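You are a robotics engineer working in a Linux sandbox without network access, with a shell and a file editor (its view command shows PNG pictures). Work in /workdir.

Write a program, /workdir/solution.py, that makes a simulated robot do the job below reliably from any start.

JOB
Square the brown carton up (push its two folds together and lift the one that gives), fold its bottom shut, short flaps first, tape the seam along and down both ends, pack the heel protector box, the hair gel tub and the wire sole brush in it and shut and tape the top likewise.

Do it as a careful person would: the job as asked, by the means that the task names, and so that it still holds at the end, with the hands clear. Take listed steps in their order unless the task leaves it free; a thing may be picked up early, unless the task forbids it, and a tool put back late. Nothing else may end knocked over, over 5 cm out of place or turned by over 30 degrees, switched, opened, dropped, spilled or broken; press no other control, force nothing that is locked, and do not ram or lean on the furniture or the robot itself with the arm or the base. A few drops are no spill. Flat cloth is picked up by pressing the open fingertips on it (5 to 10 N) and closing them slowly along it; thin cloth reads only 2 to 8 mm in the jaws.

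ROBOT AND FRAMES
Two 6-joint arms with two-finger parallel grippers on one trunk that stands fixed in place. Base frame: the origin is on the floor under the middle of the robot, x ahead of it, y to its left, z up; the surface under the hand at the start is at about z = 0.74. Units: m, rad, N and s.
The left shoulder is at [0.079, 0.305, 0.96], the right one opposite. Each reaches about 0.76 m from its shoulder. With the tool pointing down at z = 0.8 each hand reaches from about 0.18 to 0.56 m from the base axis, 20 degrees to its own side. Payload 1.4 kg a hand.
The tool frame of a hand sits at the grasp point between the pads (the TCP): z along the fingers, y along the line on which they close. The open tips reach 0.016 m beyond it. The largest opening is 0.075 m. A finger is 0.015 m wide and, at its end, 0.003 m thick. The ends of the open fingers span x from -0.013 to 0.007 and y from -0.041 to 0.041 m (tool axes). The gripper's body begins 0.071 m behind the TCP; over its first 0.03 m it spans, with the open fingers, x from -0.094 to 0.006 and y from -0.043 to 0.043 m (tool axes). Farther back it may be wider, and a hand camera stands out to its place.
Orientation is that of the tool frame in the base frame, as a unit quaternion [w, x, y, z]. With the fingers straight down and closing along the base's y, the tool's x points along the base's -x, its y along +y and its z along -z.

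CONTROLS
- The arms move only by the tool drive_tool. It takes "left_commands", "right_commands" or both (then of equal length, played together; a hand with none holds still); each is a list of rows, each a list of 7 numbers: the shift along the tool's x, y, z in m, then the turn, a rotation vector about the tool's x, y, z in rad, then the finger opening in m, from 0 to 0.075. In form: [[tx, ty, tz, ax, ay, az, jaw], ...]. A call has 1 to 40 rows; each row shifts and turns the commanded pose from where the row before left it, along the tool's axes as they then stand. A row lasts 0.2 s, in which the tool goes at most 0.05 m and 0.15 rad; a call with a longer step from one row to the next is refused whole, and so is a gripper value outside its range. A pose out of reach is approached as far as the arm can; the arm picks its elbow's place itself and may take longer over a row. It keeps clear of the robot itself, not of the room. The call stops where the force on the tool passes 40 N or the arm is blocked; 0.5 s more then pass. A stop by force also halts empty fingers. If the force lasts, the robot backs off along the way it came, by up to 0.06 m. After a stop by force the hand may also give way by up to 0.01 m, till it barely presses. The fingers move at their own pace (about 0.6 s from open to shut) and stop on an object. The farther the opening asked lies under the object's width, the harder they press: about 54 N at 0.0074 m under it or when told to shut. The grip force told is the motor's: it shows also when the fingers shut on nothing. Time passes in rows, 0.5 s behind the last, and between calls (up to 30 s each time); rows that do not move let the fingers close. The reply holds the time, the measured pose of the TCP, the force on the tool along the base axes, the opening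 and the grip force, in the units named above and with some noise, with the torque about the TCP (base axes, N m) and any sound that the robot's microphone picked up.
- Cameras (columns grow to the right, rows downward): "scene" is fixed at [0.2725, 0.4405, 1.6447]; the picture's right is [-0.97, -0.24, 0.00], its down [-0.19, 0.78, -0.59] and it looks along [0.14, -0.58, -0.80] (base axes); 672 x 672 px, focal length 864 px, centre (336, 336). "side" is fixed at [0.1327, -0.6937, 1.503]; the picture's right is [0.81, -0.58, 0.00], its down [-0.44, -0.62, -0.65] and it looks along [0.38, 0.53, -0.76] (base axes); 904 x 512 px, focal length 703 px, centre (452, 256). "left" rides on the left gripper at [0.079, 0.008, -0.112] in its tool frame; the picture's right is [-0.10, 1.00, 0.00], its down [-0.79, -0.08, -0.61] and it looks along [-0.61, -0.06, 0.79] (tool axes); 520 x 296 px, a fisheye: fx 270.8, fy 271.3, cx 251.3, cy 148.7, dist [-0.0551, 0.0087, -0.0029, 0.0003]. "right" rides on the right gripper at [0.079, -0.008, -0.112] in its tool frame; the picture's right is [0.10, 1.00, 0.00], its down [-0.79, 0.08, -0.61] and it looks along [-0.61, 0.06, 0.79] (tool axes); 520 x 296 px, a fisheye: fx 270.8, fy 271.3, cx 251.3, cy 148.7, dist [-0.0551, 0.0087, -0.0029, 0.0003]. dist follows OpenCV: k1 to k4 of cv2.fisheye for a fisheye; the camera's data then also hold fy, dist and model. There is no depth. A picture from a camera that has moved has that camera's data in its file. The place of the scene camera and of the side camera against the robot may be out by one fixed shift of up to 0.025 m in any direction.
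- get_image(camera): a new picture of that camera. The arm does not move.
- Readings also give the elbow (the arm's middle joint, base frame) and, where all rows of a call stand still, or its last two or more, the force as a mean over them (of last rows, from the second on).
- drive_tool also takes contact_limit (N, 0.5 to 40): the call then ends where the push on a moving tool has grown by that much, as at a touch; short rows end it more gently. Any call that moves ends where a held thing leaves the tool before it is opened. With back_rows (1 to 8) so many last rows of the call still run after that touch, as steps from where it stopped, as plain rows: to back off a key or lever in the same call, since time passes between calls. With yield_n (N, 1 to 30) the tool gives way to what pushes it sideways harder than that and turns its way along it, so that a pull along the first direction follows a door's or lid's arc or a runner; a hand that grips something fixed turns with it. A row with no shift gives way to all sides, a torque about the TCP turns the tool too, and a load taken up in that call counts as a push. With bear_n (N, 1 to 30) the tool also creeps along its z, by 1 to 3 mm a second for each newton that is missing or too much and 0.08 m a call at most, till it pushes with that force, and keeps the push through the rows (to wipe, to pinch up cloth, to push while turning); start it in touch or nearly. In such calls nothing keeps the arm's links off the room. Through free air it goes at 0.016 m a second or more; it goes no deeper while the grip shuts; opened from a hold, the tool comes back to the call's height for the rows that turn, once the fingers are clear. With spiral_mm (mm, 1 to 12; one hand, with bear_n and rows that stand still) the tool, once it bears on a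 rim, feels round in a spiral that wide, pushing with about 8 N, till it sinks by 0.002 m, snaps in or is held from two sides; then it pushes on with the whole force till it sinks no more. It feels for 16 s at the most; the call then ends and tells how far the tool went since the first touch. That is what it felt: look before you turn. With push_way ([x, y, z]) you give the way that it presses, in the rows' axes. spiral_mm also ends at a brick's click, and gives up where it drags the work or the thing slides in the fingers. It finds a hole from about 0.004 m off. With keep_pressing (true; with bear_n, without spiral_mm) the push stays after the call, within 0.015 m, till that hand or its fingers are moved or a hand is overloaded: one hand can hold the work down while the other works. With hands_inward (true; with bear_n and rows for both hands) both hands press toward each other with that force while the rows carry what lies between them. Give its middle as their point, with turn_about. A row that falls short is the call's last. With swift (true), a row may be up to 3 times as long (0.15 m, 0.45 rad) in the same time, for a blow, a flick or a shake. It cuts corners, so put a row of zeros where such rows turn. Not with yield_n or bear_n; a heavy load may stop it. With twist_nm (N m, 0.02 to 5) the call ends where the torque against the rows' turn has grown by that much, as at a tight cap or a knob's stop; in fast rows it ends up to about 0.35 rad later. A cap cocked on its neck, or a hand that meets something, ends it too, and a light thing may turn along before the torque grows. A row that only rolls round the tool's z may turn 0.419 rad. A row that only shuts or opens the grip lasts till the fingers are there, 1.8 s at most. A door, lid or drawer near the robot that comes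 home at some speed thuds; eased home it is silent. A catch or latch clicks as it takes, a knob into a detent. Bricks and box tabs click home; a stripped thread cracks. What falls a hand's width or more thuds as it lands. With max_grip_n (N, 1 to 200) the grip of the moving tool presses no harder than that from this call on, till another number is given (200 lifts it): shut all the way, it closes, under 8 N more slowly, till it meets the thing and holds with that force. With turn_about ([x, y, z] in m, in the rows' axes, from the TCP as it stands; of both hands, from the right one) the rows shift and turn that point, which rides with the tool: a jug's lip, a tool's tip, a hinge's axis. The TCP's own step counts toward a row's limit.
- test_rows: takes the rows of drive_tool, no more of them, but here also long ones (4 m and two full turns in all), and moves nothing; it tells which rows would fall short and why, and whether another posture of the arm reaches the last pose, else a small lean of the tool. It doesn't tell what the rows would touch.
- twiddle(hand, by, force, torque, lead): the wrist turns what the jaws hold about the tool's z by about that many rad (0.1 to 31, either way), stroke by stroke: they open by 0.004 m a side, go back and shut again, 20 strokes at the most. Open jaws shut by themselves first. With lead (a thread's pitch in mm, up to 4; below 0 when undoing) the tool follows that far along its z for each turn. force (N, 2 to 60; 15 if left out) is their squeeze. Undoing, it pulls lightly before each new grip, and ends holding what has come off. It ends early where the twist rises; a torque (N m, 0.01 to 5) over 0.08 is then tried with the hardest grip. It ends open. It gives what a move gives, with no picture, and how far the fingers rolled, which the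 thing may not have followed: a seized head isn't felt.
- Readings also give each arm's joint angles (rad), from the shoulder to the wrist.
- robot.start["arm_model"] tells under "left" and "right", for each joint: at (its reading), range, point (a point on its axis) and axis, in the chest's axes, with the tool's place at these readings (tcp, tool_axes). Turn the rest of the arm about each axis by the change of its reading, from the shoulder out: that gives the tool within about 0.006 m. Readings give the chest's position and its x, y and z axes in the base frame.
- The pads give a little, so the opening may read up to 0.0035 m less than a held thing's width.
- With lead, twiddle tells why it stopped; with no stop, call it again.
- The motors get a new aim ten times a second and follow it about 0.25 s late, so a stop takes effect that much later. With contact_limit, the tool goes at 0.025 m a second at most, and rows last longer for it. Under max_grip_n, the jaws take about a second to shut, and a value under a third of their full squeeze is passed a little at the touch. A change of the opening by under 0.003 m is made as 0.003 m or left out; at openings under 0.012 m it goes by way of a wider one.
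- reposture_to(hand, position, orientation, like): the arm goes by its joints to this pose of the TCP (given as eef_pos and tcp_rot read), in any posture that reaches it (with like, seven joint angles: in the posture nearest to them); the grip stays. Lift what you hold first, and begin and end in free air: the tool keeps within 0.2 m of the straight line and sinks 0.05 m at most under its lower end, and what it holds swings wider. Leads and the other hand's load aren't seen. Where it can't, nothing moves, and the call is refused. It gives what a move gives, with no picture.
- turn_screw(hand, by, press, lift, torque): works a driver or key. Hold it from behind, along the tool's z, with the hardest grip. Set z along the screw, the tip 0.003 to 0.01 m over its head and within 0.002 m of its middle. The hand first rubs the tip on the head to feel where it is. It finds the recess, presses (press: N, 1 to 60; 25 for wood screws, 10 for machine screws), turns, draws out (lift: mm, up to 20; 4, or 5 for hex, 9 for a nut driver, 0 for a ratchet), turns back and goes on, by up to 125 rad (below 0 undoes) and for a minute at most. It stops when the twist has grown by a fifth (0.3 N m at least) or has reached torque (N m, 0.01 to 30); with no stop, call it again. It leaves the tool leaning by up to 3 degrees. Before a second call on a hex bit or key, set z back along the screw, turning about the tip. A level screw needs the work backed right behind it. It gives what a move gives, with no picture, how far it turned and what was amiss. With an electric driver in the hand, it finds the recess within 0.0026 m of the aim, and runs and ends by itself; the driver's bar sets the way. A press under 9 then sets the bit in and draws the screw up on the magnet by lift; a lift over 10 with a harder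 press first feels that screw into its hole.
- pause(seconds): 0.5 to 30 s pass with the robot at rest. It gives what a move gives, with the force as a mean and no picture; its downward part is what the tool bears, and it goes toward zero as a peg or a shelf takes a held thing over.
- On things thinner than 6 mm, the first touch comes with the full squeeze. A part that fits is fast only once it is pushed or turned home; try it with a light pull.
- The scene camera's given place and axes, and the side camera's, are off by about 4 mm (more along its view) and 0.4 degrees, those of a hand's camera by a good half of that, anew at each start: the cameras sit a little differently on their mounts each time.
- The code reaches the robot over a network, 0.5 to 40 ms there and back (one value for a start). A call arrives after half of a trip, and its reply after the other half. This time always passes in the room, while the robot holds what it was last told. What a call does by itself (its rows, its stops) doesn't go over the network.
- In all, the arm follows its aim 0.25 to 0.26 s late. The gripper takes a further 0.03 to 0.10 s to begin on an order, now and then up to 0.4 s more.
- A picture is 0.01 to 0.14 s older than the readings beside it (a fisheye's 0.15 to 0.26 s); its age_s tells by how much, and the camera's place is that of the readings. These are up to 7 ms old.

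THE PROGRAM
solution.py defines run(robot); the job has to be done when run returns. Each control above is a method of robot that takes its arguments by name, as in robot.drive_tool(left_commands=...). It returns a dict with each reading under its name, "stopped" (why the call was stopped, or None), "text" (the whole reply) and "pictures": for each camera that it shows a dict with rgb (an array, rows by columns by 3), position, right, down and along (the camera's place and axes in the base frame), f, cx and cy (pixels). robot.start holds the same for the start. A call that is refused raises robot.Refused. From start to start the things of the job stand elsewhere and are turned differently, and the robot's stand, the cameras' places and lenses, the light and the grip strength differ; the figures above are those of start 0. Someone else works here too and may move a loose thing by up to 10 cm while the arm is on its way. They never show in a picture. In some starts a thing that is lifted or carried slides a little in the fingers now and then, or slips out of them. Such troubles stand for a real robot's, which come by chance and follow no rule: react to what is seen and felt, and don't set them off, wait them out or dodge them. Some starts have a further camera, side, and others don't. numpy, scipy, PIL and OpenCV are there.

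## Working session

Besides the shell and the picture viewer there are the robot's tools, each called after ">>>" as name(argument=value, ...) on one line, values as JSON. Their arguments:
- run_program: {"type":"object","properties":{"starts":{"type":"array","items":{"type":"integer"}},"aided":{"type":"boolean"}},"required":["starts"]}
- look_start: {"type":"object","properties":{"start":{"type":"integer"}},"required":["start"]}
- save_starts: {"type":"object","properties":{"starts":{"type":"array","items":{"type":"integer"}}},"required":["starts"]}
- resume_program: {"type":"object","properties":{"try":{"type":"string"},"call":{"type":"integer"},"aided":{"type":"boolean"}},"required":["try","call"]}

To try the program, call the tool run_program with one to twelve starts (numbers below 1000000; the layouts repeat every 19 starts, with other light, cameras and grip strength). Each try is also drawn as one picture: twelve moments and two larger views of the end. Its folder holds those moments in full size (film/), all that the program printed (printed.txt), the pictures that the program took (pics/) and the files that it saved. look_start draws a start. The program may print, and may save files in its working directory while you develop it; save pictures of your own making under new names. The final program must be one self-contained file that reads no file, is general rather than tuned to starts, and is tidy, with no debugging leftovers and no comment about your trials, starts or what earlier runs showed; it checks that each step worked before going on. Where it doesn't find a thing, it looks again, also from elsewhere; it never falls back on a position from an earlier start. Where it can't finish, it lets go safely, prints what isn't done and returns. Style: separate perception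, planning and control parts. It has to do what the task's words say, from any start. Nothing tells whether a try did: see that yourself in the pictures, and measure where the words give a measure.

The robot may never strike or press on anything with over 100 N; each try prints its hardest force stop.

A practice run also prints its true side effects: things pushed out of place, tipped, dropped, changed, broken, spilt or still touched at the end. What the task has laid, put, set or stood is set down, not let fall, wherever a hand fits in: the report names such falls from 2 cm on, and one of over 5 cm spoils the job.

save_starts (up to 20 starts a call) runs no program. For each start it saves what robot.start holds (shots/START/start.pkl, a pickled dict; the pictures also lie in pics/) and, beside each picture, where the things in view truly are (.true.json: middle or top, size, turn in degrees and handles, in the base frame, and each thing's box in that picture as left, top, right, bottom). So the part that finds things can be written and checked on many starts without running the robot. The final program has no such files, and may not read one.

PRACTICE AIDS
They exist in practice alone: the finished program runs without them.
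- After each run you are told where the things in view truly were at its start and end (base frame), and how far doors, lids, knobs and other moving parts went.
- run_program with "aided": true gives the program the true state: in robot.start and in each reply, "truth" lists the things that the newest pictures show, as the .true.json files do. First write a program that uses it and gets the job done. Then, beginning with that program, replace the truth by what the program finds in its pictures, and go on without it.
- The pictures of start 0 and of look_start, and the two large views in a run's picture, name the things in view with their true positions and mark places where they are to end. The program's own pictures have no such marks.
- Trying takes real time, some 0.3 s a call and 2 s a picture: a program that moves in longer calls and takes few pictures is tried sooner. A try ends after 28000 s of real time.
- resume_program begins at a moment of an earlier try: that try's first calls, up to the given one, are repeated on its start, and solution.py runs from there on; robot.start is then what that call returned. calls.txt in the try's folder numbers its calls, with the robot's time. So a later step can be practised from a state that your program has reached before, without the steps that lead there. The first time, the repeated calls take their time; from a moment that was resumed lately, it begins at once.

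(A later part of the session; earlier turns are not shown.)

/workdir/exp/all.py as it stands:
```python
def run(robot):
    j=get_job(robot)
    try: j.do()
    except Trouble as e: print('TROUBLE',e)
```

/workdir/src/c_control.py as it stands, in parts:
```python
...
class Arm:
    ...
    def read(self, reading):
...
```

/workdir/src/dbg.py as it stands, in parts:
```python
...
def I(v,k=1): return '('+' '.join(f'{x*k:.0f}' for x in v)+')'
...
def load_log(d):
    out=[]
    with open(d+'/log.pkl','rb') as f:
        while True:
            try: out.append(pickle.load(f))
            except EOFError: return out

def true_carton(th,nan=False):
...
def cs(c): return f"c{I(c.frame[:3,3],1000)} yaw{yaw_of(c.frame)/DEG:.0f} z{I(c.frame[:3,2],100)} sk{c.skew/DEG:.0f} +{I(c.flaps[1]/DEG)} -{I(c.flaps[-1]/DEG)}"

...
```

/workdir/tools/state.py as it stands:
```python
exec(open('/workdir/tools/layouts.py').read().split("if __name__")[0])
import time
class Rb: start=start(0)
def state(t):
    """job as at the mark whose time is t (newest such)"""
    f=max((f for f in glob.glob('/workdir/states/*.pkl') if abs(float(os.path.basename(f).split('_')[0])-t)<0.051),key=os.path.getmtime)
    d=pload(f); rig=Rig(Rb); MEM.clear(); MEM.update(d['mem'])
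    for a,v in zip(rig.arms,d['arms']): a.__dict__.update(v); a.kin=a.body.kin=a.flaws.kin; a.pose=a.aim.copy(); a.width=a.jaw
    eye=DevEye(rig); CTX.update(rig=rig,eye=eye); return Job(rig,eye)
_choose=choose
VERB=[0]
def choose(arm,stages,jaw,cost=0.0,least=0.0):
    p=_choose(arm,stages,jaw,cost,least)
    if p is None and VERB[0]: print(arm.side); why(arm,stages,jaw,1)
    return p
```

>>> run_program(starts=[0,2,7], aided=true)

```text
start 0: the program ran to its end; ended at 168 s after 149 calls; force stops 0; side effects: carton left bottom is still touched; carton right bottom is still touched; picture: runs/093_start0/film.png
truly, at the start (base frame, m): brown carton middle [0.43, -0.27, 0.742], turned -58.0 degrees; heel protector box middle [0.326, 0.103, 0.764], turned -165.0 degrees; brown carton inside top [0.394, -0.292, 0.808], turned -58.0 degrees; hair gel tub middle [0.406, 0.044, 0.766], turned -168.0 degrees; wire sole brush middle [0.383, -0.042, 0.761], turned -171.0 degrees; brown carton front bottom flap middle [0.361, -0.312, 0.742], turned to 0.0 degrees (shut 90.0, open 0.0); brown carton left bottom flap middle [0.346, -0.28, 0.748], turned to 0.0 degrees (shut 90.0, open 0.0); brown carton back bottom flap middle [0.429, -0.423, 0.75], turned to 0.0 degrees (shut 90.0, open 0.0); brown carton left wall middle [0.412, -0.24, 0.748], turned to 2.0 degrees (shut 90.0, open 0.0); brown carton back wall middle [0.498, -0.381, 0.75], turned to 178.0 degrees (shut 90.0, open 0.0); brown carton left top flap middle [0.478, -0.199, 0.748], turned to 0.0 degrees (shut 90.0, open 0.0); brown carton front top flap middle [0.499, -0.227, 0.742], turned to 0.0 degrees (shut 90.0, open 0.0); brown carton back top flap middle [0.567, -0.338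, 0.75], turned to 0.0 degrees (shut 90.0, open 0.0); red tape gun middle [0.46, -0.673, 0.769], turned 5.0 degrees; goods board middle [0.366, 0.038, 0.744], turned -168.0 degrees; carton leaflet middle [0.785, -0.317, 0.873], turned -107.0 degrees
truly, at the end (base frame, m): brown carton middle [0.382, -0.265, 0.854], turned -51.0 degrees; heel protector box middle [0.326, 0.103, 0.764], turned -165.0 degrees; hair gel tub middle [0.406, 0.044, 0.766], turned -168.0 degrees; wire sole brush middle [0.383, -0.042, 0.761], turned -171.0 degrees; brown carton right bottom flap middle [0.49, -0.288, 0.923], turned to 42.9 degrees (shut 90.0, open 0.0); brown carton left bottom flap middle [0.389, -0.173, 0.915], turned to 60.2 degrees (shut 90.0, open 0.0); brown carton left wall middle [0.373, -0.149, 0.854], turned to 84.2 degrees (shut 90.0, open 0.0); brown carton back bottom flap middle [0.494, -0.19, 0.935], turned to -1.6 degrees (shut 90.0, open 0.0); brown carton right wall middle [0.502, -0.307, 0.854], turned to 84.2 degrees (shut 90.0, open 0.0); brown carton back wall middle [0.493, -0.191, 0.854], turned to 95.8 degrees (shut 90.0, open 0.0); brown carton front bottom flap middle [0.38, -0.267, 0.935], turned to -4.9 degrees (shut 90.0, open 0.0); brown carton left top flap middle [0.373, -0.149, 0.776], turned to 0.0 degrees (shut 90.0, open 0.0); brown carton right top flap middle [0.502, -0.307, 0.777], turned to -0.0 degrees (shut 90.0, open 0.0); brown carton back top flap middle [0.493, -0.191, 0.773], turned to 0.4 degrees (shut 90.0, open 0.0); brown carton front top flap middle [0.383, -0.265, 0.773], turned to 0.4 degrees (shut 90.0, open 0.0); goods board middle [0.366, 0.038, 0.744], turned -168.0 degrees
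truly, parts that move: brown carton front bottom flap turns from 90 (shut) to 0 (open) degrees: 0 at the start, -7 to 0.1 on the way, -4.9 at the end; brown carton left bottom flap turns from 90 (shut) to 0 (open) degrees: 0 at the start, 0 to 62.9 on the way, 60.2 at the end; brown carton back bottom flap turns from 90 (shut) to 0 (open) degrees: 0 at the start, -10.5 to 2.4 on the way, -1.6 at the end; brown carton left wall turns from 90 (shut) to 0 (open) degrees: 2 at the start, 2 to 135 on the way, 84.2 at the end; brown carton back wall turns from 90 (shut) to 0 (open) degrees: 178 at the start, 45 to 178 on the way, 95.8 at the end; brown carton left top flap turns from 90 (shut) to 0 (open) degrees: 0 at the start, 0 to 0 on the way, 0 at the end; brown carton front top flap turns from 90 (shut) to 0 (open) degrees: 0 at the start, 0 to 4.2 on the way, 0.4 at the end; brown carton back top flap turns from 90 (shut) to 0 (open) degrees: 0 at the start, 0 to 1.1 on the way, 0.4 at the end
  EYE@6 C(-9 -6 -1)0 sk0 (0 0 0 0)[0.84 382]
gun (0.43, 0.0607, 0.0612)
took gun 0.0218 (-59 18 22)
<t48.7 c49> slid (458 -216) -98 for (465 -210) -99 (-59 4) (0 0)
<t74.9 c68> wider -0.016
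[squared] c(456 -216 808) yaw-96 z(-99 11 0) sk7 +(0 1 0 0)
<t114.3 c103> carry right c(440 -210 854) yaw-56 z(0 0 100) sk7 +(-0 -1 -0 2) -(-1 -1 -0 0) (0.24, 0.028, 0.0335)
[free] c(449 -211 854) yaw-56  sk13 +(0 1 0 0)
<t137.4 c118> [braced] c(436 -219 854) yaw-47  sk8 +(41 -3 0 0)
  <left hand out of reach, approached as far as the arm can: row 2 (row 2: the arm would meet the other arm; short by 0.005 m and 0.0 rad)>[jam] c(436 -225 854) yaw-49  sk7 +(42 -2 59 -7)
  <left hand out of reach, approached as far as the arm can: row 1 (row 1: the arm would meet the other arm; short by 0.006 m and 0.0 rad)>  <row 2 (left hand): the arm was blocked (arm near the other arm)>[jam] c(437 -226 854) yaw-49  sk7 +(42 -2 57 -5)
  <right hand out of reach, approached as far as the arm can: row 2 (row 2: the arm would meet the other arm; short by 0.004 m and 0.017 rad)>[jam] c(437 -227 854) yaw-50  sk6 +(42 -2 61 -6)
  <row 2 (left hand): the arm was blocked (arm near the other arm)>[jam] c(438 -228 854) yaw-50  sk6 +(42 -2 60 -5)
  <left hand out of reach, approached as far as the arm can: row 1 (row 1: the arm would meet the other arm; short by 0.008 m and 0.035 rad)>[jam] c(438 -228 854) yaw-51  sk6 +(43 -2 60 -5)
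  <left hand out of reach, approached as far as the arm can: row 1 (row 1: the arm would meet the other arm; short by 0.004 m and 0.0 rad)>TROUBLE a short flap jams

start 2: the program ran to its end; ended at 172 s after 150 calls; force stops 0; side effects: carton left bottom is still touched; carton right bottom is still touched; picture: runs/093_start2/film.png
truly, at the start (base frame, m): brown carton middle [0.501, -0.06, 0.742], turned -72.0 degrees; heel protector box middle [0.501, 0.189, 0.764], turned -93.0 degrees; brown carton inside top [0.461, -0.073, 0.808], turned -72.0 degrees; hair gel tub middle [0.582, 0.246, 0.766], turned -96.0 degrees; wire sole brush middle [0.656, 0.198, 0.761], turned -99.0 degrees; brown carton left bottom flap middle [0.417, -0.051, 0.748], turned to 0.0 degrees (shut 90.0, open 0.0); brown carton front bottom flap middle [0.424, -0.086, 0.742], turned to 0.0 degrees (shut 90.0, open 0.0); brown carton back bottom flap middle [0.464, -0.209, 0.75], turned to 0.0 degrees (shut 90.0, open 0.0); brown carton left wall middle [0.491, -0.027, 0.748], turned to 2.0 degrees (shut 90.0, open 0.0); brown carton right bottom flap middle [0.479, -0.241, 0.744], turned to -0.0 degrees (shut 90.0, open 0.0); brown carton back wall middle [0.542, -0.184, 0.75], turned to 178.0 degrees (shut 90.0, open 0.0); goods board middle [0.575, 0.207, 0.744], turned -96.0 degrees; brown carton left top flap middle [0.564, -0.003, 0.748], turned to 0.0 degrees (shut 90.0, open 0.0); brown carton right wall middle [0.553, -0.217, 0.744], turned to 2.0 degrees (shut 90.0, open 0.0); brown carton front top flap middle [0.579, -0.035, 0.742], turned to 0.0 degrees (shut 90.0, open 0.0); brown carton back top flap middle [0.619, -0.159, 0.75],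 turned to 0.0 degrees (shut 90.0, open 0.0)
truly, at the end (base frame, m): brown carton middle [0.385, -0.274, 0.855], turned -50.0 degrees; heel protector box middle [0.501, 0.189, 0.764], turned -93.0 degrees; brown carton inside top [0.436, -0.231, 0.897], turned -50.0 degrees; hair gel tub middle [0.582, 0.246, 0.766], turned -96.0 degrees; wire sole brush middle [0.656, 0.198, 0.761], turned -99.0 degrees; brown carton right bottom flap middle [0.491, -0.294, 0.924], turned to 43.2 degrees (shut 90.0, open 0.0); brown carton left bottom flap middle [0.392, -0.182, 0.909], turned to 71.9 degrees (shut 90.0, open 0.0); brown carton left wall middle [0.375, -0.157, 0.854], turned to 85.2 degrees (shut 90.0, open 0.0); brown carton back bottom flap middle [0.494, -0.195, 0.936], turned to -1.5 degrees (shut 90.0, open 0.0); brown carton right wall middle [0.505, -0.313, 0.856], turned to 85.2 degrees (shut 90.0, open 0.0); brown carton back wall middle [0.494, -0.197, 0.855], turned to 94.8 degrees (shut 90.0, open 0.0); brown carton front bottom flap middle [0.382, -0.276, 0.936], turned to -6.7 degrees (shut 90.0, open 0.0); brown carton left top flap middle [0.375, -0.158, 0.776], turned to 0.0 degrees (shut 90.0, open 0.0); brown carton right top flap middle [0.506, -0.314, 0.779], turned to -0.0 degrees (shut 90.0, open 0.0); brown carton back top flap middle [0.495, -0.197, 0.774], turned to 0.2 degrees (shut 90.0, open 0.0); brown carton front top flap middle [0.386, -0.274, 0.773], turned to 0.4 degrees (shut 90.0, open 0.0)
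truly, parts that move: brown carton left bottom flap turns from 90 (shut) to 0 (open) degrees: 0 at the start, 0 to 71.9 on the way, 71.9 at the end; brown carton front bottom flap turns from 90 (shut) to 0 (open) degrees: 0 at the start, -10.1 to 0.1 on the way, -6.7 at the end; brown carton back bottom flap turns from 90 (shut) to 0 (open) degrees: 0 at the start, -10.3 to 2 on the way, -1.5 at the end; brown carton left wall turns from 90 (shut) to 0 (open) degrees: 2 at the start, 2 to 135 on the way, 85.2 at the end; brown carton right bottom flap turns from 90 (shut) to 0 (open) degrees: -0 at the start, -0.1 to 43.6 on the way, 43.2 at the end; brown carton back wall turns from 90 (shut) to 0 (open) degrees: 178 at the start, 45 to 178 on the way, 94.8 at the end; brown carton left top flap turns from 90 (shut) to 0 (open) degrees: 0 at the start, 0 to 0 on the way, 0 at the end; brown carton right wall turns from 90 (shut) to 0 (open) degrees: 2 at the start, 2 to 135 on the way, 85.2 at the end
gun (0.43, 0.0539, 0.0611)
took gun 0.0218 (-64 19 1)
<t53.6 c50> slid (438 -193) -97 for (435 -195) -99 (15 -4) (0 0)
<t79.3 c67> wider -0.017
[squared] c(438 -211 809) yaw-97 z(-99 13 0) sk6 +(0 1 0 0)
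<t119.8 c103> carry right c(440 -210 854) yaw-56 z(0 0 100) sk6 +(-1 -0 2 5) -(-1 -1 -1 -1) (0.21, 0.0202, 0.0228)
[free] c(449 -214 854) yaw-56 z(0 0 -100) sk-11 +(0 1 0 0)
<t142.5 c119> [braced] c(436 -220 854) yaw-47 z(0 0 -100) sk-8 +(0 1 0 1)
  <row 2 (left hand): the arm was blocked (arm near the other arm)>[jam] c(441 -235 855) yaw-49 z(1 0 -100) sk-6 +(0 0 0 0)
  <left hand out of reach, approached as far as the arm can: row 1 (row 1: the arm would meet the other arm; short by 0.006 m and 0.017 rad)>[jam] c(441 -235 855) yaw-50 z(0 0 -100) sk-5 +(0 0 0 0)
  <left hand out of reach, approached as far as the arm can: row 1 (row 1: the arm would meet the other arm; short by 0.005 m and 0.0 rad)>  <left hand out of reach, approached as far as the arm can: row 1 (row 1: the arm would meet the other arm; short by 0.007 m and 0.017 rad)>[jam] c(440 -235 855) yaw-50 z(0 -1 -100) sk-5 +(0 0 0 0)
  <left hand out of reach, approached as far as the arm can: row 1 (row 1: the arm would meet the other arm; short by 0.006 m and 0.0 rad)>  <left hand out of reach, approached as far as the arm can: row 1 (row 1: the arm would meet the other arm; short by 0.006 m and 0.0 rad)>[jam] c(440 -235 855) yaw-50 z(1 -1 -100) sk-5 +(0 0 0 0)
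  <left hand out of reach, approached as far as the arm can: row 1 (row 1: the arm would meet the other arm; short by 0.005 m and 0.0 rad)>  <left hand out of reach, approached as far as the arm can: row 1 (row 1: the arm would meet the other arm; short by 0.006 m and 0.017 rad)>[jam] c(440 -235 855) yaw-50 z(1 -1 -100) sk-5 +(0 0 0 0)
  <left hand out of reach, approached as far as the arm can: row 1 (row 1: the arm would meet the other arm; short by 0.006 m and 0.0 rad)>TROUBLE a short flap jams

start 7: the program ran to its end; ended at 155 s after 131 calls; force stops 0; side effects: none; picture: runs/093_start7/film.png
truly, at the start (base frame, m): brown carton middle [0.346, -0.212, 0.742], turned -65.0 degrees; heel protector box middle [0.439, 0.009, 0.764], turned 12.0 degrees; brown carton inside top [0.307, -0.23, 0.808], turned -65.0 degrees; hair gel tub middle [0.363, 0.072, 0.766], turned 9.0 degrees; wire sole brush middle [0.389, 0.157, 0.761], turned 6.0 degrees; brown carton left bottom flap middle [0.261, -0.213, 0.748], turned to 0.0 degrees (shut 90.0, open 0.0); brown carton front bottom flap middle [0.272, -0.247, 0.742], turned to 0.0 degrees (shut 90.0, open 0.0); brown carton left wall middle [0.331, -0.181, 0.748], turned to 2.0 degrees (shut 90.0, open 0.0); brown carton back bottom flap middle [0.327, -0.365, 0.75], turned to 0.0 degrees (shut 90.0, open 0.0); brown carton back wall middle [0.401, -0.33, 0.75], turned to 178.0 degrees (shut 90.0, open 0.0); brown carton right bottom flap middle [0.346, -0.395, 0.744], turned to -0.0 degrees (shut 90.0, open 0.0); brown carton left top flap middle [0.401, -0.148, 0.748], turned to 0.0 degrees (shut 90.0, open 0.0); brown carton front top flap middle [0.419, -0.178, 0.742], turned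 to 0.0 degrees (shut 90.0, open 0.0); brown carton right wall middle [0.416, -0.362, 0.744], turned to 2.0 degrees (shut 90.0, open 0.0); brown carton back top flap middle [0.474, -0.296, 0.75], turned to 0.0 degrees (shut 90.0, open 0.0); brown carton right top flap middle [0.486, -0.329, 0.744], turned to -0.0 degrees (shut 90.0, open 0.0)
truly, at the end (base frame, m): brown carton middle [0.544, -0.201, 0.742], turned -77.0 degrees; heel protector box middle [0.439, 0.009, 0.764], turned 12.0 degrees; hair gel tub middle [0.363, 0.072, 0.766], turned 9.0 degrees; wire sole brush middle [0.389, 0.157, 0.761], turned 6.0 degrees; brown carton back bottom flap middle [0.47, -0.237, 0.867], turned to 12.3 degrees (shut 90.0, open 0.0); brown carton back wall middle [0.548, -0.219, 0.874], turned to 98.0 degrees (shut 90.0, open 0.0); brown carton left bottom flap middle [0.448, -0.128, 0.808], turned to -0.4 degrees (shut 90.0, open 0.0); brown carton right bottom flap middle [0.494, -0.327, 0.808], turned to -0.1 degrees (shut 90.0, open 0.0); brown carton left wall middle [0.523, -0.111, 0.808], turned to 82.0 degrees (shut 90.0, open 0.0); brown carton front bottom flap middle [0.465, -0.22, 0.742], turned to 0.1 degrees (shut 90.0, open 0.0); brown carton right wall middle [0.57, -0.309, 0.808], turned to 82.0 degrees (shut 90.0, open 0.0); brown carton back top flap middle [0.627, -0.2, 0.875], turned to -0.0 degrees (shut 90.0, open 0.0); goods board middle [0.403, 0.076, 0.744], turned 9.0 degrees; brown carton left top flap middle [0.599, -0.094, 0.809], turned to 0.9 degrees (shut 90.0, open 0.0); brown carton right top flap middle [0.645, -0.292, 0.808], turned to -0.2 degrees (shut 90.0, open 0.0); brown carton front top flap middle [0.624, -0.183, 0.742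], turned to -0.3 degrees (shut 90.0, open 0.0)
truly, parts that move: brown carton left bottom flap turns from 90 (shut) to 0 (open) degrees: 0 at the start, -0.4 to 0 on the way, -0.4 at the end; brown carton front bottom flap turns from 90 (shut) to 0 (open) degrees: 0 at the start, 0 to 0.1 on the way, 0.1 at the end; brown carton left wall turns from 90 (shut) to 0 (open) degrees: 2 at the start, 2 to 135 on the way, 82 at the end; brown carton back bottom flap turns from 90 (shut) to 0 (open) degrees: 0 at the start, -28.3 to 12.3 on the way, 12.3 at the end; brown carton back wall turns from 90 (shut) to 0 (open) degrees: 178 at the start, 45 to 178 on the way, 98 at the end; brown carton right bottom flap turns from 90 (shut) to 0 (open) degrees: -0 at the start, -0.1 to -0 on the way, -0.1 at the end; brown carton left top flap turns from 90 (shut) to 0 (open) degrees: 0 at the start, 0 to 2.6 on the way, 0.9 at the end; brown carton front top flap turns from 90 (shut) to 0 (open) degrees: 0 at the start, -0.3 to 9.4 on the way, -0.3 at the end
gun (0.43, 0.0384, 0.054)
took gun 0.0217 (-57 19 21)
<t59.6 c59> slid (427 -201) -100 for (435 -195) -99 (-45 -0) (0 0)
<t85.5 c77> wider -0.013
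[squared] c(427 -202 808) yaw-100 z(-98 17 0) sk8 +(0 1 0 0)
<t124.4 c113> carry right c(440 -210 854) yaw-56 z(0 0 100) sk8 +(-0 -1 0 1) -(-1 -1 -0 -1) (0.15, 0.0222, 0.0222)
[free] c(546 -210 808) yaw-77 z(-97 -23 0) sk8 +(0 12 0 0)
<t155.0 c131> TROUBLE the right hand cannot get there
```

```bash
cd /workdir
python3 - <<'E'
exec(open('/workdir/tools/state.py').read())
for d in load_log('runs/093_start7'):
    if 124<d['t']<147:
        r=d['right']; c=true_carton(d['truth'])
        print(d['t'],I(r['pose'][:3,3],1000),'lag',I(r['pose'][:3,3]-r['aim'][:3,3],1000),'z',I(r['pose'][:3,2],100),'w',r['w'],cs(c)[:60] if c else '',[l for l in r['text'].split('\n') if 'heard' in l or 'left the' in l])
E
ls runs/093_start7/film | tr '\n' ' '
```

```text
128.0 (292 -209 904) lag (2 1 0) z (60 -76 -26) w 0.05 c(427 -202 808) yaw-100 z(98 -17 -0) sk-8 +(-0 0 1 0) -(-0 0 []
128.7 (289 -211 904) lag (-1 -1 -1) z (59 -77 -25) w 0.05 c(427 -202 808) yaw-100 z(98 -17 -0) sk-8 +(-0 0 1 0) -(-0 0 []
130.2 (321 -250 888) lag (-2 2 -2) z (59 -77 -25) w 0.05 c(441 -217 806) yaw-105 z(97 -26 -0) sk-18 +(-0 0 1 0) -(-0  []
131.3 (324 -249 890) lag (2 3 -1) z (60 -76 -24) w 0.0028 c(447 -215 808) yaw-104 z(97 -25 -5) sk-18 +(-0 3 1 0) -(-0  []
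133.3 (354 -257 982) lag (-1 2 -8) z (70 -69 -20) w 0.0024 c(446 -215 876) yaw-95 z(93 -14 -33) sk-18 +(-0 1 1 0) -(-0  []
137.4 (552 -214 1015) lag (18 16 29) z (48 -48 -74) w 0.0032 c(531 -195 874) yaw-61 z(50 19 -85) sk7 +(-0 9 1 0) -(-0 0 0 []
138.3 (547 -218 1012) lag (13 11 26) z (44 -48 -76) w 0.0035 c(528 -198 870) yaw-58 z(52 26 -81) sk10 +(-0 9 2 0) -(-0 0  []
139.1 (535 -225 1011) lag (0 5 25) z (39 -51 -77) w 0.0038 c(518 -203 868) yaw-58 z(57 30 -76) sk12 +(-0 9 2 0) -(-0 0  []
140.4 (529 -226 1002) lag (-5 4 54) z (39 -49 -78) w 0.0038 c(516 -204 866) yaw-56 z(58 34 -74) sk14 +(-0 9 2 0) -(-0 0  []
141.8 (502 -252 925) lag (-32 -22 -22) z (17 -63 -75) w 0.05 c(546 -210 808) yaw-77 z(97 23 0) sk-8 +(-0 -0 1 -0) -(-0 0  []
143.1 (490 -224 964) lag (-25 -24 -25) z (17 -65 -74) w 0.05 c(546 -210 808) yaw-77 z(97 23 0) sk-8 +(-0 -0 1 -0) -(-0 0  []
00_0s.png 01_11s.png 02_24s.png 03_30s.png 04_40s.png 05_54s.png 06_72s.png 07_91s.png 08_107s.png 09_121s.png 10_137s.png 11_155s.png 
```

```bash
cd /workdir; wc -l src/* exp/all.py tools/*
```

```text
   191 src/a_geom.py
    80 src/b0_camera.py
   200 src/b1_things.py
   127 src/b2_sight.py
   218 src/b3_belief.py
   170 src/b4_eye.py
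   146 src/b8_space.py
   520 src/b9_plans.py
   222 src/c_control.py
   470 src/d_steps.py
   228 src/dbg.py
     4 exp/all.py
     4 tools/crop.py
    53 tools/dry.py
    26 tools/layouts.py
     7 tools/lib.py
    19 tools/looks.py
     5 tools/mk.sh
    20 tools/overview.py
    43 tools/replay.py
    18 tools/sheet.py
    15 tools/state.py
  2786 total
```

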